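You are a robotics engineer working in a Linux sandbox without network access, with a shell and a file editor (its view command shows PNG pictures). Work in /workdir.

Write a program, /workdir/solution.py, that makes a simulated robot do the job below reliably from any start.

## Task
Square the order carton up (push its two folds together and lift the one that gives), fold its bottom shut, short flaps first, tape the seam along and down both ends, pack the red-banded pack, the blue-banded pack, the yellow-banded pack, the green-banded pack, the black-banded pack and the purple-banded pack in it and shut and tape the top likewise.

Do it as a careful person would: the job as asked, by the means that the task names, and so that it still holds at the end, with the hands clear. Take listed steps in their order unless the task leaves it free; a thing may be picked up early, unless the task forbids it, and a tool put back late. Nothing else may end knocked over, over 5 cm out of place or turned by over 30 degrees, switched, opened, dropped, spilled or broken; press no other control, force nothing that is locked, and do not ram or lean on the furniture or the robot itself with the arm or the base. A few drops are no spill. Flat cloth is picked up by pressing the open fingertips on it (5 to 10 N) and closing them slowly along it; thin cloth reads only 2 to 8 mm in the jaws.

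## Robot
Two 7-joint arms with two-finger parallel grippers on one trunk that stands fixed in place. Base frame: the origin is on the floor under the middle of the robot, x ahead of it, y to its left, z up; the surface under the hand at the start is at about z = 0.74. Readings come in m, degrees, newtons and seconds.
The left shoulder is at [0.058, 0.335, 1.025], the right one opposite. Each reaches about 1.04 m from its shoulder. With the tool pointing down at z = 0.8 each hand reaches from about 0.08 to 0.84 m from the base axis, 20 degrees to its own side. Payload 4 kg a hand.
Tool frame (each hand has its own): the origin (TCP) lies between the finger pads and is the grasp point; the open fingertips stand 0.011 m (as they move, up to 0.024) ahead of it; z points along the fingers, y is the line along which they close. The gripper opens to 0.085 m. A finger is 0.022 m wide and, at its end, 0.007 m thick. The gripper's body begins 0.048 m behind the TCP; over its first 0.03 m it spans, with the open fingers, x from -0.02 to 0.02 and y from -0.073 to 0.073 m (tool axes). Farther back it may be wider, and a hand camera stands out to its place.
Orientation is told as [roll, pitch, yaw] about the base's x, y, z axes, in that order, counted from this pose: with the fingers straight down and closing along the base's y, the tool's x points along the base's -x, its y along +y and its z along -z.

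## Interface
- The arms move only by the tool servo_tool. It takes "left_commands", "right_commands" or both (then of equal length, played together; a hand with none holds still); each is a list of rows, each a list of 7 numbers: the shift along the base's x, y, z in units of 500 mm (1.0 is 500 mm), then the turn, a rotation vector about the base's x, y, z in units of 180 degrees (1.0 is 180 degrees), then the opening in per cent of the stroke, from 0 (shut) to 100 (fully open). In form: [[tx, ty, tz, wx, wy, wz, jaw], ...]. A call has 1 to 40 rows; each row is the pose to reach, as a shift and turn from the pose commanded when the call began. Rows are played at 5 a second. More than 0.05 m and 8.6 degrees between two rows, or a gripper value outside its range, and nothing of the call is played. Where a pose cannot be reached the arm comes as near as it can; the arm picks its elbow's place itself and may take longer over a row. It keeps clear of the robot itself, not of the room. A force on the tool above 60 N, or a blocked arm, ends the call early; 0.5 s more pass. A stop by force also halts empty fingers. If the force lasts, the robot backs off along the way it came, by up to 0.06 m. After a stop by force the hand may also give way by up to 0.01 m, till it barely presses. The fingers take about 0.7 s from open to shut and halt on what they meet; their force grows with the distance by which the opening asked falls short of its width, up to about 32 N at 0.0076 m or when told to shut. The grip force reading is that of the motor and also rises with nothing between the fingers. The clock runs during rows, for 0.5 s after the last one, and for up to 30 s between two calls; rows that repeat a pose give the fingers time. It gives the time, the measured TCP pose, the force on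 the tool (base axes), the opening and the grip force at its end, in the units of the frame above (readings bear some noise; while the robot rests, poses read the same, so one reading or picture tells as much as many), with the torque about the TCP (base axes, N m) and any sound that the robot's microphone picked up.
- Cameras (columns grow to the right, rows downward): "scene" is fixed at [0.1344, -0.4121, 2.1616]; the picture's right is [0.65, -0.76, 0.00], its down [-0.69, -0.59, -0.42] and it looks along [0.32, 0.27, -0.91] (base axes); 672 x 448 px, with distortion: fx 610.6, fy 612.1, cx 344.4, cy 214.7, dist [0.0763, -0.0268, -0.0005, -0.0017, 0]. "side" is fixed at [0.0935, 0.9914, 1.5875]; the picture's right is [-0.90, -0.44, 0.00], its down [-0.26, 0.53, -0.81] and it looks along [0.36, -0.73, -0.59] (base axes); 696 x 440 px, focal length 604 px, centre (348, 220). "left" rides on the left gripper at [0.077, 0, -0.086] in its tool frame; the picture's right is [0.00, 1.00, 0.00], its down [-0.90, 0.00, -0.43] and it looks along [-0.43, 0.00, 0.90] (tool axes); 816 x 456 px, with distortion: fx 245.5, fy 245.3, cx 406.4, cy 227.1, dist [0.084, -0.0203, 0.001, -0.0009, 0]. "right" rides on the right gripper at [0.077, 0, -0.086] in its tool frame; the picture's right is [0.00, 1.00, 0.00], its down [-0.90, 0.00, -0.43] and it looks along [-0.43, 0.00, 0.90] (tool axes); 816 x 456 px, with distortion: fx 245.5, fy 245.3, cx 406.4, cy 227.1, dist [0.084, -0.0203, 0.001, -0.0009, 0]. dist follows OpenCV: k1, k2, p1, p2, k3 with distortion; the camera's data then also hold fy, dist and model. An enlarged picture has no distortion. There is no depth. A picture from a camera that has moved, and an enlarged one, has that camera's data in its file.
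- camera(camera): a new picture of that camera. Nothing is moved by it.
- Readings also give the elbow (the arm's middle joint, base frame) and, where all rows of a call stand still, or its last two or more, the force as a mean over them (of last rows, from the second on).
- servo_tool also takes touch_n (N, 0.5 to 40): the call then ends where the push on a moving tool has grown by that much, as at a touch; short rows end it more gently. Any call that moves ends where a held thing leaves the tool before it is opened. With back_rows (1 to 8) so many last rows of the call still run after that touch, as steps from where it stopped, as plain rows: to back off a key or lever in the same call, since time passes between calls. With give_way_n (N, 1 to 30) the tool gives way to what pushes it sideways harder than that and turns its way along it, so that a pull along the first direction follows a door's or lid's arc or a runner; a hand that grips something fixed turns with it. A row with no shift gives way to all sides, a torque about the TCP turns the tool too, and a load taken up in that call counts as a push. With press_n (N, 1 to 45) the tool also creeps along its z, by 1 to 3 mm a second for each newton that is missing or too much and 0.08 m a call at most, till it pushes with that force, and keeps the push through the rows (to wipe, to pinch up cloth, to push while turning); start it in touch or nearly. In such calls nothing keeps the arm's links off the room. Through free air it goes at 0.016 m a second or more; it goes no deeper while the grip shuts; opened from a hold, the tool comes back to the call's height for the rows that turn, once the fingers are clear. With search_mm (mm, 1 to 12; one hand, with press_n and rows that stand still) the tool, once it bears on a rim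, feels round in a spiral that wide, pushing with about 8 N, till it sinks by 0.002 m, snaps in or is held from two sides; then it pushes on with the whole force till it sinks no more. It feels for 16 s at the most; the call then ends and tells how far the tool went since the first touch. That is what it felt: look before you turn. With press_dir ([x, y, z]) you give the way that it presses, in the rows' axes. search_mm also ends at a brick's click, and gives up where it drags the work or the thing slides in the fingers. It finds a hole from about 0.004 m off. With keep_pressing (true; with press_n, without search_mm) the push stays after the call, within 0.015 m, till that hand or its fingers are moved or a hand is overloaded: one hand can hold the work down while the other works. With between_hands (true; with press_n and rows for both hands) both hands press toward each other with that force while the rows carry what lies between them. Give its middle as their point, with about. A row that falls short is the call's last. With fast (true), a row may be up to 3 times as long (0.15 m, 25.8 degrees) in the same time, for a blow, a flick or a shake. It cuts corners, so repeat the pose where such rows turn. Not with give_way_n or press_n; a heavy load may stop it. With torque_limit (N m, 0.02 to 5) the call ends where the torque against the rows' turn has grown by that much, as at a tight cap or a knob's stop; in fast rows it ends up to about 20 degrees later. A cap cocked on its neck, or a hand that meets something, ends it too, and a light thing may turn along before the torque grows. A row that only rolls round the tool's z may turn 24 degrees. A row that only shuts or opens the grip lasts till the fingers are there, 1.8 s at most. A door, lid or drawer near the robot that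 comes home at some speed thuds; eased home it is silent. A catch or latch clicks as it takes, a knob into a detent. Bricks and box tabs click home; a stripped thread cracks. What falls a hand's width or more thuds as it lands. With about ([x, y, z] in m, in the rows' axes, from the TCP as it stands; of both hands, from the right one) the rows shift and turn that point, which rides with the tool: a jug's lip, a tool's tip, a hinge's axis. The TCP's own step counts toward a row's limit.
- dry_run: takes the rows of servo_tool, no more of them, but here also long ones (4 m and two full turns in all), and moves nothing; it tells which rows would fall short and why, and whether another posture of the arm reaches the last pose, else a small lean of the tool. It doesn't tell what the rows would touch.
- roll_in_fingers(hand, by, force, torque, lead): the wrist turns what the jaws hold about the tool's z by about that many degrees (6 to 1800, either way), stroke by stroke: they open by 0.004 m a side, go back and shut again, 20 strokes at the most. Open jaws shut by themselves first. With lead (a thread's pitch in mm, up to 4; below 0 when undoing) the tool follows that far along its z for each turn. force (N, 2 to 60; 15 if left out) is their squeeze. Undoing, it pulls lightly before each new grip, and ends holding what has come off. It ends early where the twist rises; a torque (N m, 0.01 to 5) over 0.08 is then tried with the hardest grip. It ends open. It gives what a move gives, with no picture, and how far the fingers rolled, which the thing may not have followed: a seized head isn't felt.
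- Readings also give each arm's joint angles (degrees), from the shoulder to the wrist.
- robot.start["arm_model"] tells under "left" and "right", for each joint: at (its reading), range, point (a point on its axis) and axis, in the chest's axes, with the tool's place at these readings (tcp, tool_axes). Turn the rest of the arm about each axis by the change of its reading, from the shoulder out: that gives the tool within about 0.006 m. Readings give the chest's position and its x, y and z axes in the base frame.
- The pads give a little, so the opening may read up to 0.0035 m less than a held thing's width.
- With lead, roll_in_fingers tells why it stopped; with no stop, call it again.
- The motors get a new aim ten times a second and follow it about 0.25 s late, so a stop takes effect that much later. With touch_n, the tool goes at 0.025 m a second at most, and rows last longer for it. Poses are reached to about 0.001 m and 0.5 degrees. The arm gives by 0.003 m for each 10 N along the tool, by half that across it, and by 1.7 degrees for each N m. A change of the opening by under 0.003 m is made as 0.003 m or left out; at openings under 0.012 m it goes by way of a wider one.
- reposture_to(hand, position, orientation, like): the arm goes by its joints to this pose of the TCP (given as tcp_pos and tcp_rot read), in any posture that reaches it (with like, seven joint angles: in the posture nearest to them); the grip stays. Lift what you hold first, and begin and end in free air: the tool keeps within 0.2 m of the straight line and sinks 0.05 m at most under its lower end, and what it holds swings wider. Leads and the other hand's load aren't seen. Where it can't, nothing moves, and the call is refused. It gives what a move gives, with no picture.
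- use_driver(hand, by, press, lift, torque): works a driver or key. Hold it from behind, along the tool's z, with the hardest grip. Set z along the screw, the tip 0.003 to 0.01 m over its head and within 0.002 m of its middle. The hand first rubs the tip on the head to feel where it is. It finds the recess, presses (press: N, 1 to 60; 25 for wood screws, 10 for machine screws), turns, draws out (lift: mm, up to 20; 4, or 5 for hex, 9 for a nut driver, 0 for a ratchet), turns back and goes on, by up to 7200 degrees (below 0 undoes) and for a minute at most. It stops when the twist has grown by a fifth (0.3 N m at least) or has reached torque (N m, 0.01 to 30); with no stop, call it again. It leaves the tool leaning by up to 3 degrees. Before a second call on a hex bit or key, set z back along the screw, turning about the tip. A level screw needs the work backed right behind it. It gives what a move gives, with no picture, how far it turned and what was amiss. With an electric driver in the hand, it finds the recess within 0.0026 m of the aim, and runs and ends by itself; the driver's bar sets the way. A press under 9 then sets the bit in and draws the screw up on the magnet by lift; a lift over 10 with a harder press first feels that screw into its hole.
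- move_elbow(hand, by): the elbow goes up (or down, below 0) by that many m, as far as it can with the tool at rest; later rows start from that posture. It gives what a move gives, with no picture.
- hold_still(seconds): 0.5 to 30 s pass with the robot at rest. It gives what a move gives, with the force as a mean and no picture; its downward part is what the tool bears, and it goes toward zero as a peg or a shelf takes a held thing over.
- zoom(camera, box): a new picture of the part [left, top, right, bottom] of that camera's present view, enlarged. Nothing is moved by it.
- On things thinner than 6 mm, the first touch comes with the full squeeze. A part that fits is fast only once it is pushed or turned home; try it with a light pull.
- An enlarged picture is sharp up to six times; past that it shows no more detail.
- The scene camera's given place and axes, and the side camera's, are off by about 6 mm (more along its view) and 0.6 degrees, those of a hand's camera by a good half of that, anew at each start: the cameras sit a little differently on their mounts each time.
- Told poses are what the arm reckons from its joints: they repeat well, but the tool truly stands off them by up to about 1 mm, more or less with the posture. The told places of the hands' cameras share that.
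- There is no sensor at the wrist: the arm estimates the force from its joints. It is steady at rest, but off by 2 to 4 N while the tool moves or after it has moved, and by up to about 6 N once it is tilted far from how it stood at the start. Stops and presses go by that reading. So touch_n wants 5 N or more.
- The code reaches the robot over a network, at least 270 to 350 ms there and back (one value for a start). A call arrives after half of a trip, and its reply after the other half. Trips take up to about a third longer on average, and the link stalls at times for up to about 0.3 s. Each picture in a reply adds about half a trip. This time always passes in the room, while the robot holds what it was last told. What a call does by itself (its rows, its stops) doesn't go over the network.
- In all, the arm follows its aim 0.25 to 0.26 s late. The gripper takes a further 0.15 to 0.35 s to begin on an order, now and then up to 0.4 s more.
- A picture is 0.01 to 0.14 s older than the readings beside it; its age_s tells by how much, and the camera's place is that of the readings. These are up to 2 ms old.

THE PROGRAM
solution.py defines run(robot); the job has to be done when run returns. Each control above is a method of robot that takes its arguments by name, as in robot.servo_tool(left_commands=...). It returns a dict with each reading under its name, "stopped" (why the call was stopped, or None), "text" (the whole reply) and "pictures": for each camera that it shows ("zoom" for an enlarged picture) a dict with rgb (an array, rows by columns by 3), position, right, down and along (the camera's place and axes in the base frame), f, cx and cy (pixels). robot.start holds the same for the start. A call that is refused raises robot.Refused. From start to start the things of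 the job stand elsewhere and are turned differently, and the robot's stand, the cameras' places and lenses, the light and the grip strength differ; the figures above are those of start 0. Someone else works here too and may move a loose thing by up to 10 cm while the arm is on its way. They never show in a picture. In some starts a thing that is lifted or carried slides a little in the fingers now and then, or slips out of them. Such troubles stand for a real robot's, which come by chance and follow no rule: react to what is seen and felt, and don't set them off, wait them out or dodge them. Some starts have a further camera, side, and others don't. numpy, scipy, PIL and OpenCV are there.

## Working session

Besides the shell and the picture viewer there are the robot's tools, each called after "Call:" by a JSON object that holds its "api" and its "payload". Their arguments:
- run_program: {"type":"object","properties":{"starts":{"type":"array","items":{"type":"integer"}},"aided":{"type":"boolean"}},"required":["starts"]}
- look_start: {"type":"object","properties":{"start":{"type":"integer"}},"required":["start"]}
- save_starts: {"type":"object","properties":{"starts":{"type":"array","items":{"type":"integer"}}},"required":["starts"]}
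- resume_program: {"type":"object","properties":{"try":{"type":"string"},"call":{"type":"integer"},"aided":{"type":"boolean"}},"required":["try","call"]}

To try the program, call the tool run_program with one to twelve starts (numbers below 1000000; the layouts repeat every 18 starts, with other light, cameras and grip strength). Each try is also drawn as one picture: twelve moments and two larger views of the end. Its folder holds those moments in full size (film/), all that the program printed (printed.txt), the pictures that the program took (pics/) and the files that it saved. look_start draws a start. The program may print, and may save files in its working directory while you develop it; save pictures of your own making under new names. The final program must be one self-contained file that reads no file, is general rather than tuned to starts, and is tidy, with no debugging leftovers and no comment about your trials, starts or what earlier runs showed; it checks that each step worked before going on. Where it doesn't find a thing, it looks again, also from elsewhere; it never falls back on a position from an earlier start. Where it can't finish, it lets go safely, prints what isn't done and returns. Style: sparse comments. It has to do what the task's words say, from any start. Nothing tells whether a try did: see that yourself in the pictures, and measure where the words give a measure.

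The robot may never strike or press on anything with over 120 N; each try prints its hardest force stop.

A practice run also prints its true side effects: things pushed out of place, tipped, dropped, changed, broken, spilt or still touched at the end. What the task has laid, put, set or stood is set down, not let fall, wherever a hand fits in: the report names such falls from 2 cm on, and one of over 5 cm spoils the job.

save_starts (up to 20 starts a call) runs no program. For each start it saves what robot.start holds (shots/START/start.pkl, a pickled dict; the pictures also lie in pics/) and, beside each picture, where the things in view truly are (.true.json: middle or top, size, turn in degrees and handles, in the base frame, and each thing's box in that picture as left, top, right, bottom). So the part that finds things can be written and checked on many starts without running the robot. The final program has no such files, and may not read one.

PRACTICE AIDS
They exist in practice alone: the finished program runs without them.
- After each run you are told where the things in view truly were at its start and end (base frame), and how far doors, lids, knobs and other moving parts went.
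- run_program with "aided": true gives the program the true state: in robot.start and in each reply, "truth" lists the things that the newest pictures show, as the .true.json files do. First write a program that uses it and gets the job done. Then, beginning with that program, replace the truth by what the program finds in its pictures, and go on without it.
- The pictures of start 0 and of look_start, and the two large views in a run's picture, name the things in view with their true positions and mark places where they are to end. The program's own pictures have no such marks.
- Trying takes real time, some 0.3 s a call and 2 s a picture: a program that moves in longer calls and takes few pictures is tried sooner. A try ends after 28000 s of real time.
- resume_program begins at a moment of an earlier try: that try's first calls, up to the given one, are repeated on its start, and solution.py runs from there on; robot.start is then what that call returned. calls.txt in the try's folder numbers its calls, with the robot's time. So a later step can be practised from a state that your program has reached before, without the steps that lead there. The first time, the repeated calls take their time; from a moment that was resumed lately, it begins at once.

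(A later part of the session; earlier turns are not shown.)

Call:
{"api": "run_program", "payload": {"starts": [200,201,202,203,204,205,206,207,208,209,210,211]}}

```text
start 200: the program ran to its end; ended at 1125 s after 360 calls; force stops 0; side effects: none; picture: runs/068_start200/film.png
truly, at the start (base frame, m): order carton middle [0.595, 0.07, 0.742], turned -90.0 degrees; red-banded pack middle [0.457, 0.326, 0.765], turned 0.0 degrees; order carton inside top [0.533, 0.07, 0.833], turned -90.0 degrees; blue-banded pack middle [0.542, 0.326, 0.765], turned 0.0 degrees; yellow-banded pack middle [0.627, 0.326, 0.765], turned 0.0 degrees; green-banded pack middle [0.712, 0.326, 0.765], turned 0.0 degrees; black-banded pack middle [0.515, -0.46, 0.765], turned 90.0 degrees; purple-banded pack middle [0.725, -0.46, 0.765], turned 90.0 degrees; order carton back bottom flap middle [0.481, -0.11, 0.752], turned to 0.0 degrees (shut 90.0, open 0.0); order carton back wall middle [0.595, -0.11, 0.752], turned to 178.0 degrees (shut 90.0, open 0.0); red tape gun middle [0.594, -0.324, 0.769], turned 0.0 degrees; order carton back top flap middle [0.709, -0.11, 0.752], turned to 0.0 degrees (shut 90.0, open 0.0); order carton left bottom flap middle [0.485, 0.09, 0.749], turned to 0.0 degrees (shut 90.0, open 0.0); order carton front bottom flap middle [0.481, 0.07, 0.742], turned to 0.0 degrees (shut 90.0, open 0.0); order carton left wall middle [0.595, 0.09, 0.749], turned to 2.0 degrees (shut 90.0, open 0.0); order carton left top flap middle [0.705, 0.09, 0.749], turned to 0.0 degrees (shut 90.0, open 0.0)
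truly, at the end (base frame, m): order carton middle [0.536, -0.049, 0.81], turned 147.0 degrees; red-banded pack middle [0.632, 0.076, 0.772], turned -123.0 degrees; order carton inside top [0.587, 0.027, 0.748], turned 147.0 degrees; blue-banded pack middle [0.561, -0.034, 0.772], turned 57.0 degrees; yellow-banded pack middle [0.6, 0.018, 0.772], turned 58.0 degrees; green-banded pack middle [0.513, 0.074, 0.813], turned -30.0 degrees; black-banded pack middle [0.651, -0.014, 0.816], turned 143.0 degrees; purple-banded pack middle [0.586, 0.028, 0.821], turned 146.0 degrees; order carton right top flap middle [0.529, 0.066, 0.874], turned to 90.0 degrees (shut 90.0, open 0.0); order carton right wall middle [0.491, 0.09, 0.81], turned to 88.1 degrees (shut 90.0, open 0.0); red tape gun middle [0.606, -0.325, 0.769], turned 0.0 degrees; order carton back top flap middle [0.607, 0.069, 0.878], turned to 90.2 degrees (shut 90.0, open 0.0); order carton back wall middle [0.632, 0.107, 0.81], turned to 91.9 degrees (shut 90.0, open 0.0); order carton front top flap middle [0.561, -0.011, 0.878], turned to 90.2 degrees (shut 90.0, open 0.0); green hose plug middle [0.475, 0.617, 0.748], turned -180.0 degrees; white hose plug middle [0.555, 0.612, 0.748], turned -180.0 degrees
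truly, parts that move: order carton back bottom flap turns from 90 (shut) to 0 (open) degrees: 0 at the start, 0 to 90.3 on the way, 90 at the end; order carton back wall turns from 90 (shut) to 0 (open) degrees: 178 at the start, 45 to 178 on the way, 91.9 at the end; order carton back top flap turns from 90 (shut) to 0 (open) degrees: 0 at the start, 0 to 90.3 on the way, 90.2 at the end; order carton left bottom flap turns from 90 (shut) to 0 (open) degrees: 0 at the start, 0 to 100.6 on the way, 89.7 at the end; order carton front bottom flap turns from 90 (shut) to 0 (open) degrees: 0 at the start, 0 to 90.4 on the way, 90 at the end; order carton left wall turns from 90 (shut) to 0 (open) degrees: 2 at the start, 2 to 135 on the way, 88.1 at the end; order carton left top flap turns from 90 (shut) to 0 (open) degrees: 0 at the start, 0 to 102.8 on the way, 90 at the end; order carton right bottom flap turns from 90 (shut) to 0 (open) degrees: -0 at the start, -0 to 101.4 on the way, 89.7 at the end
Done.

start 201: the program ran to its end; ended at 1222 s after 411 calls; force stops 0; side effects: none; picture: runs/068_start201/film.png
truly, at the start (base frame, m): order carton middle [0.66, 0.043, 0.742], turned -112.0 degrees; red-banded pack middle [0.507, 0.276, 0.765], turned 0.0 degrees; order carton inside top [0.603, 0.067, 0.833], turned -112.0 degrees; blue-banded pack middle [0.596, 0.292, 0.765], turned -1.0 degrees; yellow-banded pack middle [0.677, 0.276, 0.765], turned 0.0 degrees; green-banded pack middle [0.765, 0.275, 0.765], turned -6.0 degrees; black-banded pack middle [0.576, -0.552, 0.765], turned 87.0 degrees; purple-banded pack middle [0.851, -0.538, 0.765], turned 71.0 degrees; order carton back wall middle [0.591, -0.123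, 0.752], turned to 178.0 degrees (shut 90.0, open 0.0); order carton back bottom flap middle [0.486, -0.079, 0.752], turned to 0.0 degrees (shut 90.0, open 0.0); order carton back top flap middle [0.697, -0.166, 0.752], turned to 0.0 degrees (shut 90.0, open 0.0); red tape gun middle [0.634, -0.358, 0.769], turned -9.0 degrees; order carton front bottom flap middle [0.555, 0.087, 0.742], turned to 0.0 degrees (shut 90.0, open 0.0); order carton left wall middle [0.668, 0.062, 0.749], turned to 2.0 degrees (shut 90.0, open 0.0); order carton left bottom flap middle [0.566, 0.104, 0.749], turned to 0.0 degrees (shut 90.0, open 0.0); order carton front top flap middle [0.765, 0.0, 0.742], turned to 0.0 degrees (shut 90.0, open 0.0)
truly, at the end (base frame, m): order carton middle [0.535, -0.052, 0.81], turned 147.0 degrees; red-banded pack middle [0.629, 0.074, 0.772], turned -123.0 degrees; order carton inside top [0.585, 0.025, 0.748], turned 147.0 degrees; blue-banded pack middle [0.558, -0.035, 0.772], turned 58.0 degrees; yellow-banded pack middle [0.594, 0.018, 0.772], turned 58.0 degrees; green-banded pack middle [0.51, 0.071, 0.816], turned -31.0 degrees; black-banded pack middle [0.651, -0.023, 0.815], turned -27.0 degrees; purple-banded pack middle [0.584, 0.024, 0.821], turned -32.0 degrees; order carton right top flap middle [0.527, 0.064, 0.874], turned to 90.0 degrees (shut 90.0, open 0.0); order carton right wall middle [0.488, 0.087, 0.81], turned to 88.0 degrees (shut 90.0, open 0.0); order carton back top flap middle [0.605, 0.067, 0.878], turned to 90.2 degrees (shut 90.0, open 0.0); red tape gun middle [0.644, -0.361, 0.769], turned -9.0 degrees; order carton front top flap middle [0.56, -0.014, 0.878], turned to 90.2 degrees (shut 90.0, open 0.0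); green hose plug middle [0.525, 0.567, 0.748], turned -180.0 degrees; order carton back wall middle [0.629, 0.106, 0.81], turned to 92.0 degrees (shut 90.0, open 0.0); white hose plug middle [0.605, 0.562, 0.748], turned -180.0 degrees
truly, parts that move: order carton back wall turns from 90 (shut) to 0 (open) degrees: 178 at the start, 45 to 178 on the way, 92 at the end; order carton back bottom flap turns from 90 (shut) to 0 (open) degrees: 0 at the start, 0 to 90.3 on the way, 90 at the end; order carton back top flap turns from 90 (shut) to 0 (open) degrees: 0 at the start, -0.1 to 90.3 on the way, 90.2 at the end; order carton front bottom flap turns from 90 (shut) to 0 (open) degrees: 0 at the start, 0 to 90.4 on the way, 90 at the end; order carton left wall turns from 90 (shut) to 0 (open) degrees: 2 at the start, 2 to 135 on the way, 88 at the end; order carton left bottom flap turns from 90 (shut) to 0 (open) degrees: 0 at the start, -0.2 to 100.9 on the way, 89.7 at the end; order carton front top flap turns from 90 (shut) to 0 (open) degrees: 0 at the start, -1.1 to 90.4 on the way, 90.2 at the end; order carton right wall turns from 90 (shut) to 0 (open) degrees: 2 at the start, 2 to 135 on the way, 88 at the end
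the flaps do not lie shut
a pose is out of reach
Done.

start 202: the program ran to its end; ended at 1090 s after 360 calls; force stops 0; side effects: none; picture: runs/068_start202/film.png
truly, at the start (base frame, m): order carton middle [0.628, 0.198, 0.742], turned -75.0 degrees; red-banded pack middle [0.446, 0.386, 0.765], turned 6.0 degrees; order carton inside top [0.568, 0.182, 0.833], turned -75.0 degrees; blue-banded pack middle [0.542, 0.426, 0.765], turned 0.0 degrees; yellow-banded pack middle [0.627, 0.426, 0.765], turned 0.0 degrees; green-banded pack middle [0.755, 0.436, 0.765], turned -1.0 degrees; black-banded pack middle [0.536, -0.395, 0.765], turned 92.0 degrees; purple-banded pack middle [0.777, -0.364, 0.765], turned 95.0 degrees; order carton back bottom flap middle [0.563, -0.005, 0.752], turned to 0.0 degrees (shut 90.0, open 0.0); red tape gun middle [0.63, -0.215, 0.769], turned -4.0 degrees; order carton back wall middle [0.673, 0.024, 0.752], turned to 178.0 degrees (shut 90.0, open 0.0); order carton front bottom flap middle [0.518, 0.169, 0.742], turned to 0.0 degrees (shut 90.0, open 0.0); order carton left bottom flap middle [0.517, 0.19, 0.749], turned to 0.0 degrees (shut 90.0, open 0.0); order carton back top flap middle [0.783, 0.053, 0.752], turned to 0.0 degrees (shut 90.0, open 0.0); order carton left wall middle [0.623, 0.218, 0.749], turned to 2.0 degrees (shut 90.0, open 0.0); white hose plug middle [0.555, 0.712, 0.748], turned -180.0 degrees
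truly, at the end (base frame, m): order carton middle [0.538, -0.048, 0.81], turned 148.0 degrees; red-banded pack middle [0.631, 0.08, 0.772], turned -122.0 degrees; order carton inside top [0.586, 0.03, 0.748], turned 148.0 degrees; blue-banded pack middle [0.564, -0.033, 0.772], turned 58.0 degrees; yellow-banded pack middle [0.6, 0.021, 0.772], turned 59.0 degrees; green-banded pack middle [0.513, 0.074, 0.814], turned -29.0 degrees; black-banded pack middle [0.658, -0.013, 0.816], turned 150.0 degrees; purple-banded pack middle [0.587, 0.03, 0.821], turned 149.0 degrees; order carton right top flap middle [0.529, 0.066, 0.874], turned to 90.0 degrees (shut 90.0, open 0.0); order carton front top flap middle [0.562, -0.009, 0.878], turned to 90.2 degrees (shut 90.0, open 0.0); order carton right wall middle [0.49, 0.09, 0.81], turned to 89.1 degrees (shut 90.0, open 0.0); order carton back top flap middle [0.608, 0.071, 0.878], turned to 90.2 degrees (shut 90.0, open 0.0); red tape gun middle [0.633, -0.215, 0.769], turned -4.0 degrees; order carton left top flap middle [0.641, -0.004, 0.874], turned to 90.0 degrees (shut 90.0, open 0.0); order carton back wall middle [0.632, 0.11, 0.81], turned to 90.9 degrees (shut 90.0, open 0.0); order carton left wall middle [0.681, -0.028, 0.81], turned to 89.1 degrees (shut 90.0, open 0.0)
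truly, parts that move: order carton back bottom flap turns from 90 (shut) to 0 (open) degrees: 0 at the start, 0 to 90.3 on the way, 90 at the end; order carton back wall turns from 90 (shut) to 0 (open) degrees: 178 at the start, 45 to 178 on the way, 90.9 at the end; order carton front bottom flap turns from 90 (shut) to 0 (open) degrees: 0 at the start, 0 to 90.5 on the way, 90 at the end; order carton left bottom flap turns from 90 (shut) to 0 (open) degrees: 0 at the start, -0.1 to 98.9 on the way, 89.7 at the end; order carton back top flap turns from 90 (shut) to 0 (open) degrees: 0 at the start, 0 to 90.3 on the way, 90.2 at the end; order carton left wall turns from 90 (shut) to 0 (open) degrees: 2 at the start, 2 to 135 on the way, 89.1 at the end; order carton left top flap turns from 90 (shut) to 0 (open) degrees: 0 at the start, 0 to 101.8 on the way, 90 at the end; order carton front top flap turns from 90 (shut) to 0 (open) degrees: 0 at the start, 0 to 90.4 on the way, 90.2 at the end
Done.

start 203: the program ran to its end; ended at 1182 s after 391 calls; force stops 0; side effects: none; picture: runs/068_start203/film.png
truly, at the start (base frame, m): order carton middle [0.606, 0.177, 0.742], turned -85.0 degrees; red-banded pack middle [0.5, 0.457, 0.765], turned 6.0 degrees; order carton inside top [0.544, 0.172, 0.833], turned -85.0 degrees; blue-banded pack middle [0.593, 0.459, 0.765], turned 1.0 degrees; yellow-banded pack middle [0.677, 0.426, 0.765], turned 0.0 degrees; green-banded pack middle [0.762, 0.426, 0.765], turned 0.0 degrees; black-banded pack middle [0.545, -0.368, 0.765], turned 91.0 degrees; purple-banded pack middle [0.746, -0.413, 0.765], turned 74.0 degrees; order carton back bottom flap middle [0.509, -0.012, 0.752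], turned to 0.0 degrees (shut 90.0, open 0.0); order carton front bottom flap middle [0.492, 0.167, 0.742], turned to 0.0 degrees (shut 90.0, open 0.0); order carton back wall middle [0.622, -0.002, 0.752], turned to 178.0 degrees (shut 90.0, open 0.0); order carton left bottom flap middle [0.495, 0.187, 0.749], turned to 0.0 degrees (shut 90.0, open 0.0); order carton left wall middle [0.604, 0.197, 0.749], turned to 2.0 degrees (shut 90.0, open 0.0); order carton back top flap middle [0.735, 0.008, 0.752], turned to 0.0 degrees (shut 90.0, open 0.0); order carton left top flap middle [0.714, 0.207, 0.749], turned to 0.0 degrees (shut 90.0, open 0.0)
truly, at the end (base frame, m): order carton middle [0.537, -0.051, 0.81], turned 147.0 degrees; red-banded pack middle [0.63, 0.076, 0.772], turned -123.0 degrees; order carton inside top [0.586, 0.027, 0.748], turned 147.0 degrees; blue-banded pack middle [0.561, -0.035, 0.772], turned 58.0 degrees; yellow-banded pack middle [0.595, 0.019, 0.772], turned 58.0 degrees; green-banded pack middle [0.511, 0.071, 0.817], turned -31.0 degrees; black-banded pack middle [0.656, -0.016, 0.815], turned 150.0 degrees; purple-banded pack middle [0.584, 0.028, 0.821], turned 148.0 degrees; order carton right top flap middle [0.529, 0.065, 0.874], turned to 89.9 degrees (shut 90.0, open 0.0); order carton front top flap middle [0.562, -0.012, 0.878], turned to 90.2 degrees (shut 90.0, open 0.0); order carton right wall middle [0.49, 0.089, 0.81], turned to 87.9 degrees (shut 90.0, open 0.0); order carton back top flap middle [0.606, 0.069, 0.878], turned to 90.2 degrees (shut 90.0, open 0.0); order carton left top flap middle [0.639, -0.009, 0.874], turned to 89.9 degrees (shut 90.0, open 0.0); order carton back wall middle [0.631,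 0.107, 0.81], turned to 92.1 degrees (shut 90.0, open 0.0); order carton left wall middle [0.678, -0.032, 0.81], turned to 87.9 degrees (shut 90.0, open 0.0); red tape gun middle [0.719, -0.226, 0.769], turned -1.0 degrees
truly, parts that move: order carton back bottom flap turns from 90 (shut) to 0 (open) degrees: 0 at the start, 0 to 90.3 on the way, 90 at the end; order carton front bottom flap turns from 90 (shut) to 0 (open) degrees: 0 at the start, 0 to 90.4 on the way, 90 at the end; order carton back wall turns from 90 (shut) to 0 (open) degrees: 178 at the start, 45 to 178 on the way, 92.1 at the end; order carton left bottom flap turns from 90 (shut) to 0 (open) degrees: 0 at the start, -0.3 to 99.8 on the way, 89.7 at the end; order carton left wall turns from 90 (shut) to 0 (open) degrees: 2 at the start, 2 to 135 on the way, 87.9 at the end; order carton back top flap turns from 90 (shut) to 0 (open) degrees: 0 at the start, 0 to 90.3 on the way, 90.2 at the end; order carton left top flap turns from 90 (shut) to 0 (open) degrees: 0 at the start, 0 to 101 on the way, 89.9 at the end; order carton front top flap turns from 90 (shut) to 0 (open) degrees: 0 at the start, -0.3 to 90.3 on the way, 90.2 at the end
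the pack has shifted in the fingers
Done.

start 204: the program ran to its end; ended at 1140 s after 372 calls; force stops 0; side effects: none; picture: runs/068_start204/film.png
truly, at the start (base frame, m): order carton middle [0.535, 0.097, 0.742], turned -85.0 degrees; red-banded pack middle [0.404, 0.358, 0.765], turned 6.0 degrees; order carton inside top [0.473, 0.091, 0.833], turned -85.0 degrees; blue-banded pack middle [0.492, 0.326, 0.765], turned 0.0 degrees; yellow-banded pack middle [0.575, 0.321, 0.765], turned 2.0 degrees; green-banded pack middle [0.708, 0.309, 0.765], turned -2.0 degrees; black-banded pack middle [0.471, -0.497, 0.765], turned 95.0 degrees; purple-banded pack middle [0.758, -0.469, 0.765], turned 72.0 degrees; order carton back wall middle [0.552, -0.083, 0.752], turned to 178.0 degrees (shut 90.0, open 0.0); order carton back bottom flap middle [0.438, -0.093, 0.752], turned to 0.0 degrees (shut 90.0, open 0.0); order carton back top flap middle [0.665, -0.072, 0.752], turned to 0.0 degrees (shut 90.0, open 0.0); order carton left bottom flap middle [0.423, 0.106, 0.749], turned to 0.0 degrees (shut 90.0, open 0.0); order carton left wall middle [0.533, 0.117, 0.749], turned to 2.0 degrees (shut 90.0, open 0.0); red tape gun middle [0.588, -0.32, 0.769], turned -2.0 degrees; order carton front bottom flap middle [0.421, 0.086, 0.742], turned to 0.0 degrees (shut 90.0, open 0.0); order carton left top flap middle [0.642, 0.127, 0.749], turned to 0.0 degrees (shut 90.0, open 0.0)
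truly, at the end (base frame, m): order carton middle [0.53, -0.04, 0.81], turned 149.0 degrees; red-banded pack middle [0.622, 0.088, 0.772], turned -121.0 degrees; order carton inside top [0.577, 0.039, 0.748], turned 149.0 degrees; blue-banded pack middle [0.554, -0.023, 0.772], turned 59.0 degrees; yellow-banded pack middle [0.591, 0.03, 0.772], turned 60.0 degrees; green-banded pack middle [0.502, 0.082, 0.813], turned -29.0 degrees; black-banded pack middle [0.646, -0.005, 0.816], turned 149.0 degrees; purple-banded pack middle [0.578, 0.04, 0.821], turned 149.0 degrees; order carton right top flap middle [0.519, 0.075, 0.874], turned to 90.0 degrees (shut 90.0, open 0.0); order carton right wall middle [0.479, 0.097, 0.81], turned to 88.9 degrees (shut 90.0, open 0.0); red tape gun middle [0.603, -0.32, 0.769], turned -2.0 degrees; order carton back top flap middle [0.597, 0.081, 0.878], turned to 90.2 degrees (shut 90.0, open 0.0); order carton back wall middle [0.621, 0.12, 0.81], turned to 91.1 degrees (shut 90.0, open 0.0); order carton front top flap middle [0.553, 0.0, 0.878], turned to 90.2 degrees (shut 90.0, open 0.0); green hose plug middle [0.425, 0.617, 0.748], turned -180.0 degrees; white hose plug middle [0.505, 0.612, 0.748], turned -180.0 degrees
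truly, parts that move: order carton back wall turns from 90 (shut) to 0 (open) degrees: 178 at the start, 45 to 178 on the way, 91.1 at the end; order carton back bottom flap turns from 90 (shut) to 0 (open) degrees: 0 at the start, 0 to 90.3 on the way, 90 at the end; order carton back top flap turns from 90 (shut) to 0 (open) degrees: 0 at the start, 0 to 90.3 on the way, 90.2 at the end; order carton left bottom flap turns from 90 (shut) to 0 (open) degrees: 0 at the start, -0.3 to 98.5 on the way, 89.7 at the end; order carton left wall turns from 90 (shut) to 0 (open) degrees: 2 at the start, 2 to 135 on the way, 88.9 at the end; order carton front bottom flap turns from 90 (shut) to 0 (open) degrees: 0 at the start, 0 to 90.5 on the way, 90 at the end; order carton left top flap turns from 90 (shut) to 0 (open) degrees: 0 at the start, 0 to 102.3 on the way, 90 at the end; order carton front top flap turns from 90 (shut) to 0 (open) degrees: 0 at the start, -0.3 to 90.4 on the way, 90.2 at the end
Done.

start 205: the program ran to its end; ended at 1178 s after 400 calls; force stops 0; side effects: none; picture: runs/068_start205/film.png
truly, at the start (base frame, m): order carton middle [0.676, 0.188, 0.742], turned -105.0 degrees; red-banded pack middle [0.548, 0.456, 0.765], turned 10.0 degrees; order carton inside top [0.616, 0.205, 0.833], turned -105.0 degrees; blue-banded pack middle [0.642, 0.426, 0.765], turned 0.0 degrees; yellow-banded pack middle [0.724, 0.465, 0.765], turned 1.0 degrees; green-banded pack middle [0.823, 0.462, 0.765], turned -1.0 degrees; black-banded pack middle [0.601, -0.37, 0.765], turned 96.0 degrees; purple-banded pack middle [0.896, -0.379, 0.765], turned 58.0 degrees; order carton right bottom flap middle [0.518,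 0.024, 0.745], turned to -0.0 degrees (shut 90.0, open 0.0); order carton right wall middle [0.624, -0.005, 0.745], turned to 2.0 degrees (shut 90.0, open 0.0); order carton back bottom flap middle [0.519, 0.044, 0.752], turned to 0.0 degrees (shut 90.0, open 0.0); order carton back wall middle [0.629, 0.015, 0.752], turned to 178.0 degrees (shut 90.0, open 0.0); order carton back top flap middle [0.739, -0.015, 0.752], turned to 0.0 degrees (shut 90.0, open 0.0); red tape gun middle [0.759, -0.187, 0.769], turned 9.0 degrees; order carton left bottom flap middle [0.575, 0.236, 0.749], turned to 0.0 degrees (shut 90.0, open 0.0); order carton front bottom flap middle [0.566, 0.218, 0.742], turned to 0.0 degrees (shut 90.0, open 0.0)
truly, at the end (base frame, m): order carton middle [0.56, -0.047, 0.81], turned 148.0 degrees; red-banded pack middle [0.653, 0.074, 0.772], turned 58.0 degrees; blue-banded pack middle [0.589, -0.028, 0.772], turned 58.0 degrees; yellow-banded pack middle [0.622, 0.023, 0.772], turned 59.0 degrees; green-banded pack middle [0.535, 0.075, 0.815], turned -31.0 degrees; black-banded pack middle [0.68, -0.013, 0.815], turned 148.0 degrees; purple-banded pack middle [0.608, 0.032, 0.821], turned 148.0 degrees; order carton right top flap middle [0.553, 0.067, 0.874], turned to 89.9 degrees (shut 90.0, open 0.0); order carton front top flap middle [0.585, -0.008, 0.878], turned to 90.2 degrees (shut 90.0, open 0.0); order carton right wall middle [0.514, 0.091, 0.81], turned to 88.9 degrees (shut 90.0, open 0.0); order carton back top flap middle [0.631, 0.071, 0.878], turned to 90.2 degrees (shut 90.0, open 0.0); order carton left top flap middle [0.664, -0.004, 0.874], turned to 89.9 degrees (shut 90.0, open 0.0); order carton back wall middle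 [0.656, 0.11, 0.81], turned to 91.1 degrees (shut 90.0, open 0.0); order carton front bottom flap middle [0.585, -0.008, 0.742], turned to 90.0 degrees (shut 90.0, open 0.0)
truly, parts that move: order carton right bottom flap turns from 90 (shut) to 0 (open) degrees: -0 at the start, -0 to 102.2 on the way, 89.7 at the end; order carton right wall turns from 90 (shut) to 0 (open) degrees: 2 at the start, 2 to 135 on the way, 88.9 at the end; order carton back bottom flap turns from 90 (shut) to 0 (open) degrees: 0 at the start, 0 to 90.3 on the way, 90 at the end; order carton back wall turns from 90 (shut) to 0 (open) degrees: 178 at the start, 45 to 178 on the way, 91.1 at the end; order carton back top flap turns from 90 (shut) to 0 (open) degrees: 0 at the start, 0 to 90.3 on the way, 90.2 at the end; order carton left bottom flap turns from 90 (shut) to 0 (open) degrees: 0 at the start, -0.3 to 98.7 on the way, 89.7 at the end; order carton front bottom flap turns from 90 (shut) to 0 (open) degrees: 0 at the start, 0 to 90.5 on the way, 90 at the end; order carton left wall turns from 90 (shut) to 0 (open) degrees: 2 at the start, 2 to 135 on the way, 88.9 at the end
Done.

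start 206: the program ran to its end; ended at 994 s after 389 calls; force stops 0; side effects: none; picture: runs/068_start206/film.png
truly, at the start (base frame, m): order carton middle [0.567, 0.004, 0.742], turned -66.0 degrees; red-banded pack middle [0.455, 0.28, 0.765], turned 2.0 degrees; order carton inside top [0.51, -0.021, 0.833], turned -66.0 degrees; blue-banded pack middle [0.542, 0.276, 0.765], turned 0.0 degrees; yellow-banded pack middle [0.63, 0.32, 0.765], turned 1.0 degrees; green-banded pack middle [0.771, 0.157, 0.765], turned -16.0 degrees; black-banded pack middle [0.517, -0.532, 0.765], turned 109.0 degrees; purple-banded pack middle [0.746, -0.553, 0.765], turned 113.0 degrees; order carton back bottom flap middle [0.535, -0.206, 0.752], turned to 0.0 degrees (shut 90.0, open 0.0); order carton front bottom flap middle [0.463, -0.041, 0.742], turned to 0.0 degrees (shut 90.0, open 0.0); order carton left bottom flap middle [0.458, -0.021, 0.749], turned to 0.0 degrees (shut 90.0, open 0.0); order carton back wall middle [0.639, -0.161, 0.752], turned to 178.0 degrees (shut 90.0, open 0.0); order carton left wall middle [0.559, 0.022, 0.749], turned to 2.0 degrees (shut 90.0, open 0.0); red tape gun middle [0.61, -0.349, 0.769], turned -2.0 degrees; order carton left top flap middle [0.66, 0.066, 0.749], turned to 0.0 degrees (shut 90.0, open 0.0)
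truly, at the end (base frame, m): order carton middle [0.531, -0.035, 0.899], turned -38.0 degrees; red-banded pack middle [0.455, 0.28, 0.765], turned 2.0 degrees; order carton inside top [0.588, 0.038, 0.961], turned -38.0 degrees; blue-banded pack middle [0.542, 0.276, 0.765], turned 0.0 degrees; yellow-banded pack middle [0.63, 0.32, 0.765], turned 1.0 degrees; green-banded pack middle [0.821, 0.147, 0.766], turned 170.0 degrees; black-banded pack middle [0.517, -0.532, 0.765], turned 109.0 degrees; purple-banded pack middle [0.746, -0.553, 0.765], turned 113.0 degrees; order carton left wall middle [0.503, 0.105, 0.899], turned to 87.9 degrees (shut 90.0, open 0.0); order carton left bottom flap middle [0.538, 0.075, 0.963], turned to 90.0 degrees (shut 90.0, open 0.0); order carton back bottom flap middle [0.622, 0.07, 0.967], turned to 90.2 degrees (shut 90.0, open 0.0); red tape gun middle [0.587, -0.456, 0.786], turned -19.0 degrees; order carton back wall middle [0.65, 0.106, 0.899], turned to 92.1 degrees (shut 90.0, open 0.0); order carton left top flap middle [0.503, 0.105, 0.789], turned to -0.0 degrees (shut 90.0, open 0.0); order carton front bottom flap middle [0.559, 0.001, 0.967], turned to 90.2 degrees (shut 90.0, open 0.0); green hose plug middle [0.475, 0.567, 0.748], turned -180.0 degrees
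truly, parts that move: order carton back bottom flap turns from 90 (shut) to 0 (open) degrees: 0 at the start, 0 to 90.3 on the way, 90.2 at the end; order carton front bottom flap turns from 90 (shut) to 0 (open) degrees: 0 at the start, 0 to 90.4 on the way, 90.2 at the end; order carton left bottom flap turns from 90 (shut) to 0 (open) degrees: 0 at the start, -0.3 to 99.5 on the way, 90 at the end; order carton back wall turns from 90 (shut) to 0 (open) degrees: 178 at the start, 45 to 178 on the way, 92.1 at the end; order carton left wall turns from 90 (shut) to 0 (open) degrees: 2 at the start, 2 to 135 on the way, 87.9 at the end; order carton left top flap turns from 90 (shut) to 0 (open) degrees: 0 at the start, 0 to 0 on the way, -0 at the end; order carton front top flap turns from 90 (shut) to 0 (open) degrees: 0 at the start, -0.8 to 0.5 on the way, 0 at the end; order carton back top flap turns from 90 (shut) to 0 (open) degrees: 0 at the start, 0 to 1.9 on the way, 1.7 at the end
the right hand lost its load
the tape gun is not in sight
the tape gun is not in sight
the tape gun is not in sight
the tape gun is not in sight
the tape gun is not in sight
the tape gun is not in sight
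the tape gun is not in sight
the tape gun is not in sight
the tape gun is not in sight
Not done: tape the bottom; tip it on its end; stand it upright; line it up; pack the red-banded pack; pack the blue-banded pack; pack the yellow-banded pack; pack the green-banded pack; pack the black-banded pack; pack the purple-banded pack; line it up; fold the top; tape the top; put the tape gun back

start 207: the program ran to its end; ended at 1138 s after 387 calls; force stops 0; side effects: none; picture: runs/068_start207/film.png
truly, at the start (base frame, m): order carton middle [0.617, 0.087, 0.742], turned -88.0 degrees; red-banded pack middle [0.439, 0.275, 0.765], turned -1.0 degrees; order carton inside top [0.555, 0.085, 0.833], turned -88.0 degrees; blue-banded pack middle [0.525, 0.319, 0.765], turned 0.0 degrees; yellow-banded pack middle [0.612, 0.327, 0.765], turned -1.0 degrees; green-banded pack middle [0.818, 0.293, 0.765], turned -24.0 degrees; black-banded pack middle [0.499, -0.484, 0.765], turned 103.0 degrees; purple-banded pack middle [0.85, -0.454, 0.765], turned 110.0 degrees; order carton back bottom flap middle [0.508, -0.096, 0.752], turned to 0.0 degrees (shut 90.0, open 0.0); order carton left bottom flap middle [0.506, 0.104, 0.749], turned to 0.0 degrees (shut 90.0, open 0.0); order carton back wall middle [0.622, -0.093, 0.752], turned to 178.0 degrees (shut 90.0, open 0.0); order carton front bottom flap middle [0.503, 0.084, 0.742], turned to 0.0 degrees (shut 90.0, open 0.0); order carton left wall middle [0.616, 0.107, 0.749], turned to 2.0 degrees (shut 90.0, open 0.0); red tape gun middle [0.617, -0.282, 0.769], turned -7.0 degrees; order carton back top flap middle [0.736, -0.09, 0.752], turned to 0.0 degrees (shut 90.0, open 0.0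); order carton left top flap middle [0.726, 0.11, 0.749], turned to 0.0 degrees (shut 90.0, open 0.0)
truly, at the end (base frame, m): order carton middle [0.54, -0.048, 0.81], turned 149.0 degrees; red-banded pack middle [0.634, 0.079, 0.772], turned -121.0 degrees; order carton inside top [0.588, 0.03, 0.748], turned 149.0 degrees; blue-banded pack middle [0.566, -0.033, 0.772], turned 59.0 degrees; yellow-banded pack middle [0.601, 0.022, 0.772], turned 60.0 degrees; green-banded pack middle [0.513, 0.073, 0.815], turned -30.0 degrees; black-banded pack middle [0.659, -0.013, 0.815], turned 151.0 degrees; purple-banded pack middle [0.588, 0.03, 0.821], turned 148.0 degrees; order carton right top flap middle [0.531, 0.066, 0.874], turned to 90.0 degrees (shut 90.0, open 0.0); order carton right wall middle [0.491, 0.089, 0.81], turned to 89.2 degrees (shut 90.0, open 0.0); red tape gun middle [0.619, -0.294, 0.769], turned -9.0 degrees; order carton back top flap middle [0.61, 0.071, 0.878], turned to 90.2 degrees (shut 90.0, open 0.0); order carton back wall middle [0.633, 0.11, 0.81], turned to 90.8 degrees (shut 90.0, open 0.0); order carton front top flap middle [0.564, -0.009, 0.878], turned to 90.2 degrees (shut 90.0, open 0.0); green hose plug middle [0.475, 0.617, 0.748], turned -180.0 degrees; order carton left top flap middle [0.643, -0.004, 0.874], turned to 90.0 degrees (shut 90.0, open 0.0)
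truly, parts that move: order carton back bottom flap turns from 90 (shut) to 0 (open) degrees: 0 at the start, 0 to 90.3 on the way, 90 at the end; order carton left bottom flap turns from 90 (shut) to 0 (open) degrees: 0 at the start, 0 to 99 on the way, 89.7 at the end; order carton back wall turns from 90 (shut) to 0 (open) degrees: 178 at the start, 45 to 178 on the way, 90.8 at the end; order carton front bottom flap turns from 90 (shut) to 0 (open) degrees: 0 at the start, 0 to 90.5 on the way, 90 at the end; order carton left wall turns from 90 (shut) to 0 (open) degrees: 2 at the start, 2 to 135 on the way, 89.2 at the end; order carton back top flap turns from 90 (shut) to 0 (open) degrees: 0 at the start, 0 to 90.3 on the way, 90.2 at the end; order carton left top flap turns from 90 (shut) to 0 (open) degrees: 0 at the start, 0 to 101.4 on the way, 90 at the end; order carton front top flap turns from 90 (shut) to 0 (open) degrees: 0 at the start, 0 to 90.4 on the way, 90.2 at the end
Done.

start 208: the program ran to its end; ended at 1145 s after 373 calls; force stops 0; side effects: none; picture: runs/068_start208/film.png
truly, at the start (base frame, m): order carton middle [0.638, 0.141, 0.742], turned -86.0 degrees; red-banded pack middle [0.502, 0.329, 0.765], turned 8.0 degrees; order carton inside top [0.576, 0.137, 0.833], turned -86.0 degrees; blue-banded pack middle [0.594, 0.392, 0.765], turned 2.0 degrees; yellow-banded pack middle [0.677, 0.376, 0.765], turned 0.0 degrees; green-banded pack middle [0.855, 0.371, 0.765], turned -24.0 degrees; black-banded pack middle [0.559, -0.433, 0.765], turned 68.0 degrees; purple-banded pack middle [0.772, -0.43, 0.765], turned 71.0 degrees; order carton back bottom flap middle [0.536, -0.046, 0.752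], turned to 0.0 degrees (shut 90.0, open 0.0); order carton left bottom flap middle [0.527, 0.154, 0.749], turned to 0.0 degrees (shut 90.0, open 0.0); order carton front bottom flap middle [0.524, 0.133, 0.742], turned to 0.0 degrees (shut 90.0, open 0.0); order carton left wall middle [0.637, 0.161, 0.749], turned to 2.0 degrees (shut 90.0, open 0.0); order carton back wall middle [0.649, -0.039, 0.752], turned to 178.0 degrees (shut 90.0, open 0.0); red tape gun middle [0.633, -0.244, 0.769], turned -14.0 degrees; green hose plug middle [0.525, 0.667, 0.748], turned -180.0 degrees; white hose plug middle [0.605, 0.662, 0.748], turned -180.0 degrees
truly, at the end (base frame, m): order carton middle [0.54, -0.054, 0.81], turned 149.0 degrees; red-banded pack middle [0.634, 0.073, 0.772], turned -122.0 degrees; order carton inside top [0.588, 0.025, 0.748], turned 149.0 degrees; blue-banded pack middle [0.565, -0.038, 0.772], turned 59.0 degrees; yellow-banded pack middle [0.603, 0.015, 0.772], turned 60.0 degrees; green-banded pack middle [0.513, 0.068, 0.812], turned -29.0 degrees; black-banded pack middle [0.661, -0.015, 0.816], turned 151.0 degrees; purple-banded pack middle [0.587, 0.024, 0.821], turned -31.0 degrees; order carton right top flap middle [0.53, 0.061, 0.874], turned to 90.0 degrees (shut 90.0, open 0.0); order carton right wall middle [0.491, 0.084, 0.81], turned to 88.3 degrees (shut 90.0, open 0.0); order carton back top flap middle [0.608, 0.067, 0.878], turned to 90.2 degrees (shut 90.0, open 0.0); red tape gun middle [0.636, -0.247, 0.769], turned -15.0 degrees; order carton front top flap middle [0.564, -0.015, 0.878], turned to 90.2 degrees (shut 90.0, open 0.0); order carton back wall middle [0.632, 0.106, 0.81], turned to 91.7 degrees (shut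 90.0, open 0.0); order carton left top flap middle [0.642, -0.01, 0.874], turned to 90.0 degrees (shut 90.0, open 0.0)
truly, parts that move: order carton back bottom flap turns from 90 (shut) to 0 (open) degrees: 0 at the start, 0 to 90.3 on the way, 90 at the end; order carton left bottom flap turns from 90 (shut) to 0 (open) degrees: 0 at the start, -0.2 to 98.9 on the way, 89.7 at the end; order carton front bottom flap turns from 90 (shut) to 0 (open) degrees: 0 at the start, 0 to 90.5 on the way, 90 at the end; order carton left wall turns from 90 (shut) to 0 (open) degrees: 2 at the start, 2 to 135 on the way, 88.3 at the end; order carton back wall turns from 90 (shut) to 0 (open) degrees: 178 at the start, 45 to 178 on the way, 91.7 at the end; order carton left top flap turns from 90 (shut) to 0 (open) degrees: 0 at the start, 0 to 101.1 on the way, 90 at the end; order carton front top flap turns from 90 (shut) to 0 (open) degrees: 0 at the start, 0 to 90.4 on the way, 90.2 at the end; order carton back top flap turns from 90 (shut) to 0 (open) degrees: 0 at the start, 0 to 90.3 on the way, 90.2 at the end
Done.

start 209: the program ran to its end; ended at 1051 s after 361 calls; force stops 0; side effects: none; picture: runs/068_start209/film.png
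truly, at the start (base frame, m): order carton middle [0.594, 0.034, 0.742], turned -79.0 degrees; red-banded pack middle [0.498, 0.304, 0.765], turned 5.0 degrees; order carton inside top [0.533, 0.023, 0.833], turned -79.0 degrees; blue-banded pack middle [0.592, 0.276, 0.765], turned 0.0 degrees; yellow-banded pack middle [0.677, 0.276, 0.765], turned 0.0 degrees; green-banded pack middle [0.768, 0.236, 0.765], turned -4.0 degrees; black-banded pack middle [0.578, -0.506, 0.765], turned 116.0 degrees; purple-banded pack middle [0.814, -0.524, 0.765], turned 80.0 degrees; order carton back bottom flap middle [0.515, -0.163, 0.752], turned to 0.0 degrees (shut 90.0, open 0.0); order carton back wall middle [0.627, -0.143, 0.752], turned to 178.0 degrees (shut 90.0, open 0.0); red tape gun middle [0.63, -0.341, 0.769], turned 4.0 degrees; order carton front bottom flap middle [0.482, 0.013, 0.742], turned to 0.0 degrees (shut 90.0, open 0.0); order carton left bottom flap middle [0.482, 0.034, 0.749], turned to 0.0 degrees (shut 90.0, open 0.0); order carton back top flap middle [0.739, -0.122, 0.752], turned to 0.0 degrees (shut 90.0, open 0.0); order carton left wall middle [0.59, 0.054, 0.749], turned to 2.0 degrees (shut 90.0, open 0.0); order carton front top flap middle [0.706, 0.055, 0.742], turned to 0.0 degrees (shut 90.0, open 0.0)
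truly, at the end (base frame, m): order carton middle [0.533, -0.05, 0.81], turned 146.0 degrees; red-banded pack middle [0.63, 0.074, 0.772], turned -125.0 degrees; order carton inside top [0.584, 0.026, 0.748], turned 146.0 degrees; blue-banded pack middle [0.558, -0.035, 0.772], turned 55.0 degrees; yellow-banded pack middle [0.595, 0.018, 0.772], turned 57.0 degrees; green-banded pack middle [0.513, 0.076, 0.815], turned -32.0 degrees; black-banded pack middle [0.651, -0.02, 0.816], turned 146.0 degrees; purple-banded pack middle [0.693, -0.176, 0.766], turned -96.0 degrees; order carton right top flap middle [0.49, 0.09, 0.92], turned to 0.2 degrees (shut 90.0, open 0.0); order carton front top flap middle [0.533, -0.05, 0.924], turned to 0.6 degrees (shut 90.0, open 0.0); order carton back top flap middle [0.631, 0.104, 0.924], turned to 0.8 degrees (shut 90.0, open 0.0); order carton right wall middle [0.49, 0.09, 0.81], turned to 88.3 degrees (shut 90.0, open 0.0); red tape gun middle [0.64, -0.297, 0.769], turned -7.0 degrees; green hose plug middle [0.525, 0.567, 0.748], turned -180.0 degrees; order carton back wall middle [0.632, 0.104, 0.81], turned to 91.7 degrees (shut 90.0, open 0.0); order carton left top flap middle [0.675, -0.036, 0.92], turned to 0.0 degrees (shut 90.0, open 0.0)
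truly, parts that move: order carton back bottom flap turns from 90 (shut) to 0 (open) degrees: 0 at the start, 0 to 90.3 on the way, 90 at the end; order carton back wall turns from 90 (shut) to 0 (open) degrees: 178 at the start, 45 to 178 on the way, 91.7 at the end; order carton front bottom flap turns from 90 (shut) to 0 (open) degrees: 0 at the start, 0 to 90.5 on the way, 90 at the end; order carton left bottom flap turns from 90 (shut) to 0 (open) degrees: 0 at the start, 0 to 99.7 on the way, 89.7 at the end; order carton back top flap turns from 90 (shut) to 0 (open) degrees: 0 at the start, 0 to 2 on the way, 0.8 at the end; order carton left wall turns from 90 (shut) to 0 (open) degrees: 2 at the start, 2 to 135 on the way, 88.3 at the end; order carton front top flap turns from 90 (shut) to 0 (open) degrees: 0 at the start, -0.2 to 1.2 on the way, 0.6 at the end; order carton left top flap turns from 90 (shut) to 0 (open) degrees: 0 at the start, 0 to 0 on the way, 0 at the end
something is in the right hand's way
something is in the right hand's way
something is in the right hand's way
something is in the right hand's way
something is in the right hand's way
Not done: pack the purple-banded pack; line it up; fold the top; tape the top

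start 210: the program ran to its end; ended at 1089 s after 361 calls; force stops 0; side effects: none; picture: runs/068_start210/film.png
truly, at the start (base frame, m): order carton middle [0.595, 0.12, 0.742], turned -90.0 degrees; red-banded pack middle [0.457, 0.376, 0.765], turned 0.0 degrees; order carton inside top [0.533, 0.12, 0.833], turned -90.0 degrees; blue-banded pack middle [0.542, 0.376, 0.765], turned 0.0 degrees; yellow-banded pack middle [0.627, 0.376, 0.765], turned 0.0 degrees; green-banded pack middle [0.712, 0.376, 0.765], turned 0.0 degrees; black-banded pack middle [0.515, -0.41, 0.765], turned 90.0 degrees; purple-banded pack middle [0.725, -0.41, 0.765], turned 90.0 degrees; order carton back bottom flap middle [0.481, -0.06, 0.752], turned to 0.0 degrees (shut 90.0, open 0.0); order carton front bottom flap middle [0.481, 0.12, 0.742], turned to 0.0 degrees (shut 90.0, open 0.0); order carton left bottom flap middle [0.485, 0.14, 0.749], turned to 0.0 degrees (shut 90.0, open 0.0); order carton back wall middle [0.595, -0.06, 0.752], turned to 178.0 degrees (shut 90.0, open 0.0); white hose plug middle [0.555, 0.662, 0.748], turned -180.0 degrees; green hose plug middle [0.475, 0.667, 0.748], turned -180.0 degrees; order carton left wall middle [0.595, 0.14, 0.749], turned to 2.0 degrees (shut 90.0, open 0.0); red hose plug middle [0.515, 0.722, 0.748], turned -180.0 degrees
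truly, at the end (base frame, m): order carton middle [0.539, -0.049, 0.81], turned 147.0 degrees; red-banded pack middle [0.635, 0.076, 0.772], turned -123.0 degrees; order carton inside top [0.588, 0.028, 0.748], turned 147.0 degrees; blue-banded pack middle [0.564, -0.034, 0.772], turned 57.0 degrees; yellow-banded pack middle [0.601, 0.02, 0.772], turned 58.0 degrees; green-banded pack middle [0.516, 0.075, 0.814], turned -31.0 degrees; purple-banded pack middle [0.589, 0.028, 0.821], turned 147.0 degrees; order carton right top flap middle [0.531, 0.066, 0.874], turned to 89.9 degrees (shut 90.0, open 0.0); order carton right wall middle [0.492, 0.09, 0.81], turned to 88.8 degrees (shut 90.0, open 0.0); red tape gun middle [0.602, -0.276, 0.769], turned 0.0 degrees; order carton back top flap middle [0.61, 0.069, 0.878], turned to 90.2 degrees (shut 90.0, open 0.0); order carton front top flap middle [0.563, -0.01, 0.878], turned to 90.2 degrees (shut 90.0, open 0.0); order carton back wall middle [0.634, 0.108, 0.81], turned to 91.2 degrees (shut 90.0, open 0.0); order carton left top flap middle [0.642, -0.007, 0.874], turned to 89.9 degrees (shut 90.0, open 0.0)
truly, parts that move: order carton back bottom flap turns from 90 (shut) to 0 (open) degrees: 0 at the start, 0 to 90.3 on the way, 90 at the end; order carton front bottom flap turns from 90 (shut) to 0 (open) degrees: 0 at the start, 0 to 90.4 on the way, 90 at the end; order carton left bottom flap turns from 90 (shut) to 0 (open) degrees: 0 at the start, -0.3 to 99 on the way, 89.7 at the end; order carton back wall turns from 90 (shut) to 0 (open) degrees: 178 at the start, 45 to 178 on the way, 91.2 at the end; order carton left wall turns from 90 (shut) to 0 (open) degrees: 2 at the start, 2 to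 135 on the way, 88.8 at the end; order carton left top flap turns from 90 (shut) to 0 (open) degrees: 0 at the start, 0 to 100.8 on the way, 89.9 at the end; order carton front top flap turns from 90 (shut) to 0 (open) degrees: 0 at the start, -0.8 to 90.4 on the way, 90.2 at the end; order carton back top flap turns from 90 (shut) to 0 (open) degrees: 0 at the start, 0 to 90.3 on the way, 90.2 at the end
Done.

start 211: the program ran to its end; ended at 981 s after 308 calls; force stops 0; side effects: none; picture: runs/068_start211/film.png
truly, at the start (base frame, m): order carton middle [0.583, 0.17, 0.742], turned -92.0 degrees; red-banded pack middle [0.407, 0.426, 0.765], turned 0.0 degrees; order carton inside top [0.521, 0.172, 0.833], turned -92.0 degrees; blue-banded pack middle [0.492, 0.426, 0.765], turned 0.0 degrees; yellow-banded pack middle [0.577, 0.426, 0.765], turned 0.0 degrees; green-banded pack middle [0.662, 0.426, 0.765], turned 0.0 degrees; black-banded pack middle [0.464, -0.36, 0.765], turned 90.0 degrees; purple-banded pack middle [0.674, -0.36, 0.765], turned 90.0 degrees; order carton back bottom flap middle [0.464, -0.006, 0.752], turned to 0.0 degrees (shut 90.0, open 0.0); order carton back wall middle [0.578, -0.01, 0.752], turned to 178.0 degrees (shut 90.0, open 0.0); order carton left bottom flap middle [0.474, 0.194, 0.749], turned to 0.0 degrees (shut 90.0, open 0.0); order carton front bottom flap middle [0.469, 0.174, 0.742], turned to 0.0 degrees (shut 90.0, open 0.0); white hose plug middle [0.505, 0.712, 0.748], turned -180.0 degrees; order carton left wall middle [0.584, 0.19, 0.749], turned to 2.0 degrees (shut 90.0, open 0.0); red tape gun middle [0.544, -0.225, 0.769], turned 0.0 degrees; green hose plug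 middle [0.425, 0.717, 0.748], turned -180.0 degrees
truly, at the end (base frame, m): order carton middle [0.551, -0.062, 0.854], turned 89.0 degrees; red-banded pack middle [0.407, 0.426, 0.765], turned 0.0 degrees; order carton inside top [0.491, 0.031, 0.851], turned 89.0 degrees; blue-banded pack middle [0.492, 0.426, 0.765], turned 0.0 degrees; yellow-banded pack middle [0.577, 0.426, 0.765], turned 0.0 degrees; green-banded pack middle [0.662, 0.426, 0.765], turned 0.0 degrees; black-banded pack middle [0.464, -0.36, 0.765], turned 90.0 degrees; purple-banded pack middle [0.674, -0.36, 0.765], turned 90.0 degrees; order carton back wall middle [0.555, 0.121, 0.853], turned to 91.5 degrees (shut 90.0, open 0.0); red tape gun middle [0.545, -0.224, 0.769], turned 1.0 degrees; order carton back bottom flap middle [0.486, 0.077, 0.855], turned to 89.8 degrees (shut 90.0, open 0.0); order carton front bottom flap middle [0.484, -0.015, 0.852], turned to 89.9 degrees (shut 90.0, open 0.0); order carton right bottom flap middle [0.489, 0.034, 0.92], turned to 89.7 degrees (shut 90.0, open 0.0); order carton right wall middle [0.553, 0.033, 0.965], turned to 88.5 degrees (shut 90.0, open 0.0); order carton front top flap middle [0.664, -0.071, 0.854], turned to -7.6 degrees (shut 90.0, open 0.0); order carton back top flap middle [0.669, 0.117, 0.853], turned to 1.3 degrees (shut 90.0, open 0.0)
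truly, parts that move: order carton back bottom flap turns from 90 (shut) to 0 (open) degrees: 0 at the start, 0 to 90.3 on the way, 89.8 at the end; order carton back wall turns from 90 (shut) to 0 (open) degrees: 178 at the start, 45 to 178 on the way, 91.5 at the end; order carton left bottom flap turns from 90 (shut) to 0 (open) degrees: 0 at the start, -0.2 to 99.4 on the way, 89.7 at the end; order carton front bottom flap turns from 90 (shut) to 0 (open) degrees: 0 at the start, 0 to 90.4 on the way, 89.9 at the end; order carton left wall turns from 90 (shut) to 0 (open) degrees: 2 at the start, 2 to 135 on the way, 88.5 at the end; order carton left top flap turns from 90 (shut) to 0 (open) degrees: 0 at the start, 0 to 1.1 on the way, 0.9 at the end; order carton front top flap turns from 90 (shut) to 0 (open) degrees: 0 at the start, -18.8 to 0.9 on the way, -7.6 at the end; order carton back top flap turns from 90 (shut) to 0 (open) degrees: 0 at the start, 0 to 6.1 on the way, 1.3 at the end
stopped in row 1 (right hand): the arm was blocked (hand on something outside)
the hands do not hold the carton
the carton does not stand as it should
the right arm finds no clear way
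the right arm finds no clear way
the right arm finds no clear way
the carton does not stand as it should
Not done: stand it upright; line it up; pack the red-banded pack; pack the blue-banded pack; pack the yellow-banded pack; pack the green-banded pack; pack the black-banded pack; pack the purple-banded pack; line it up; fold the top; tape the top
```

```bash
cd /workdir && cp solution.py dev/final_068.py
ls runs/068_start211 runs/068_start211/film; ls runs/068_start211/pics | grep png | tr '\n' ' '; echo; head -3 runs/068_start211/calls.txt | cut -c1-300; grep -n -i "stopped\|blocked" runs/068_start211/calls.txt | cut -c1-250 | head -20
```

```text
runs/068_start211:
calls.txt
film
film.png
pics
printed.txt
solution.py

runs/068_start211/film:
00_0s.png
01_27s.png
02_76s.png
03_117s.png
04_171s.png
05_216s.png
06_320s.png
07_401s.png
08_562s.png
09_712s.png
10_928s.png
11_981s.png
000_left.png 000_right.png 000_scene.png 000_side.png 001_left.png 002_right.png 005_left.png 007_left.png 010_left.png 017_right.png 020_right.png 022_right.png 034_left.png 035_right.png 058_right.png 060_right.png 079_left.png 081_left.png 091_left.png 099_left.png 123_right.png 125_right.png 127_right.png 136_right.png 144_left.png 148_right.png 156_left.png 181_left.png 184_right.png 187_right.png 206_right.png 226_right.png 240_right.png 242_right.png 259_left.png 261_left.png 268_right.png 277_right.png 295_right.png 309_right.png 320_right.png 330_left.png 333_left.png 337_right.png 346_right.png 348_right.png 357_right.png 
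1 0.3 s camera
2 0.8 s camera
3 5.2 s servo_tool
```

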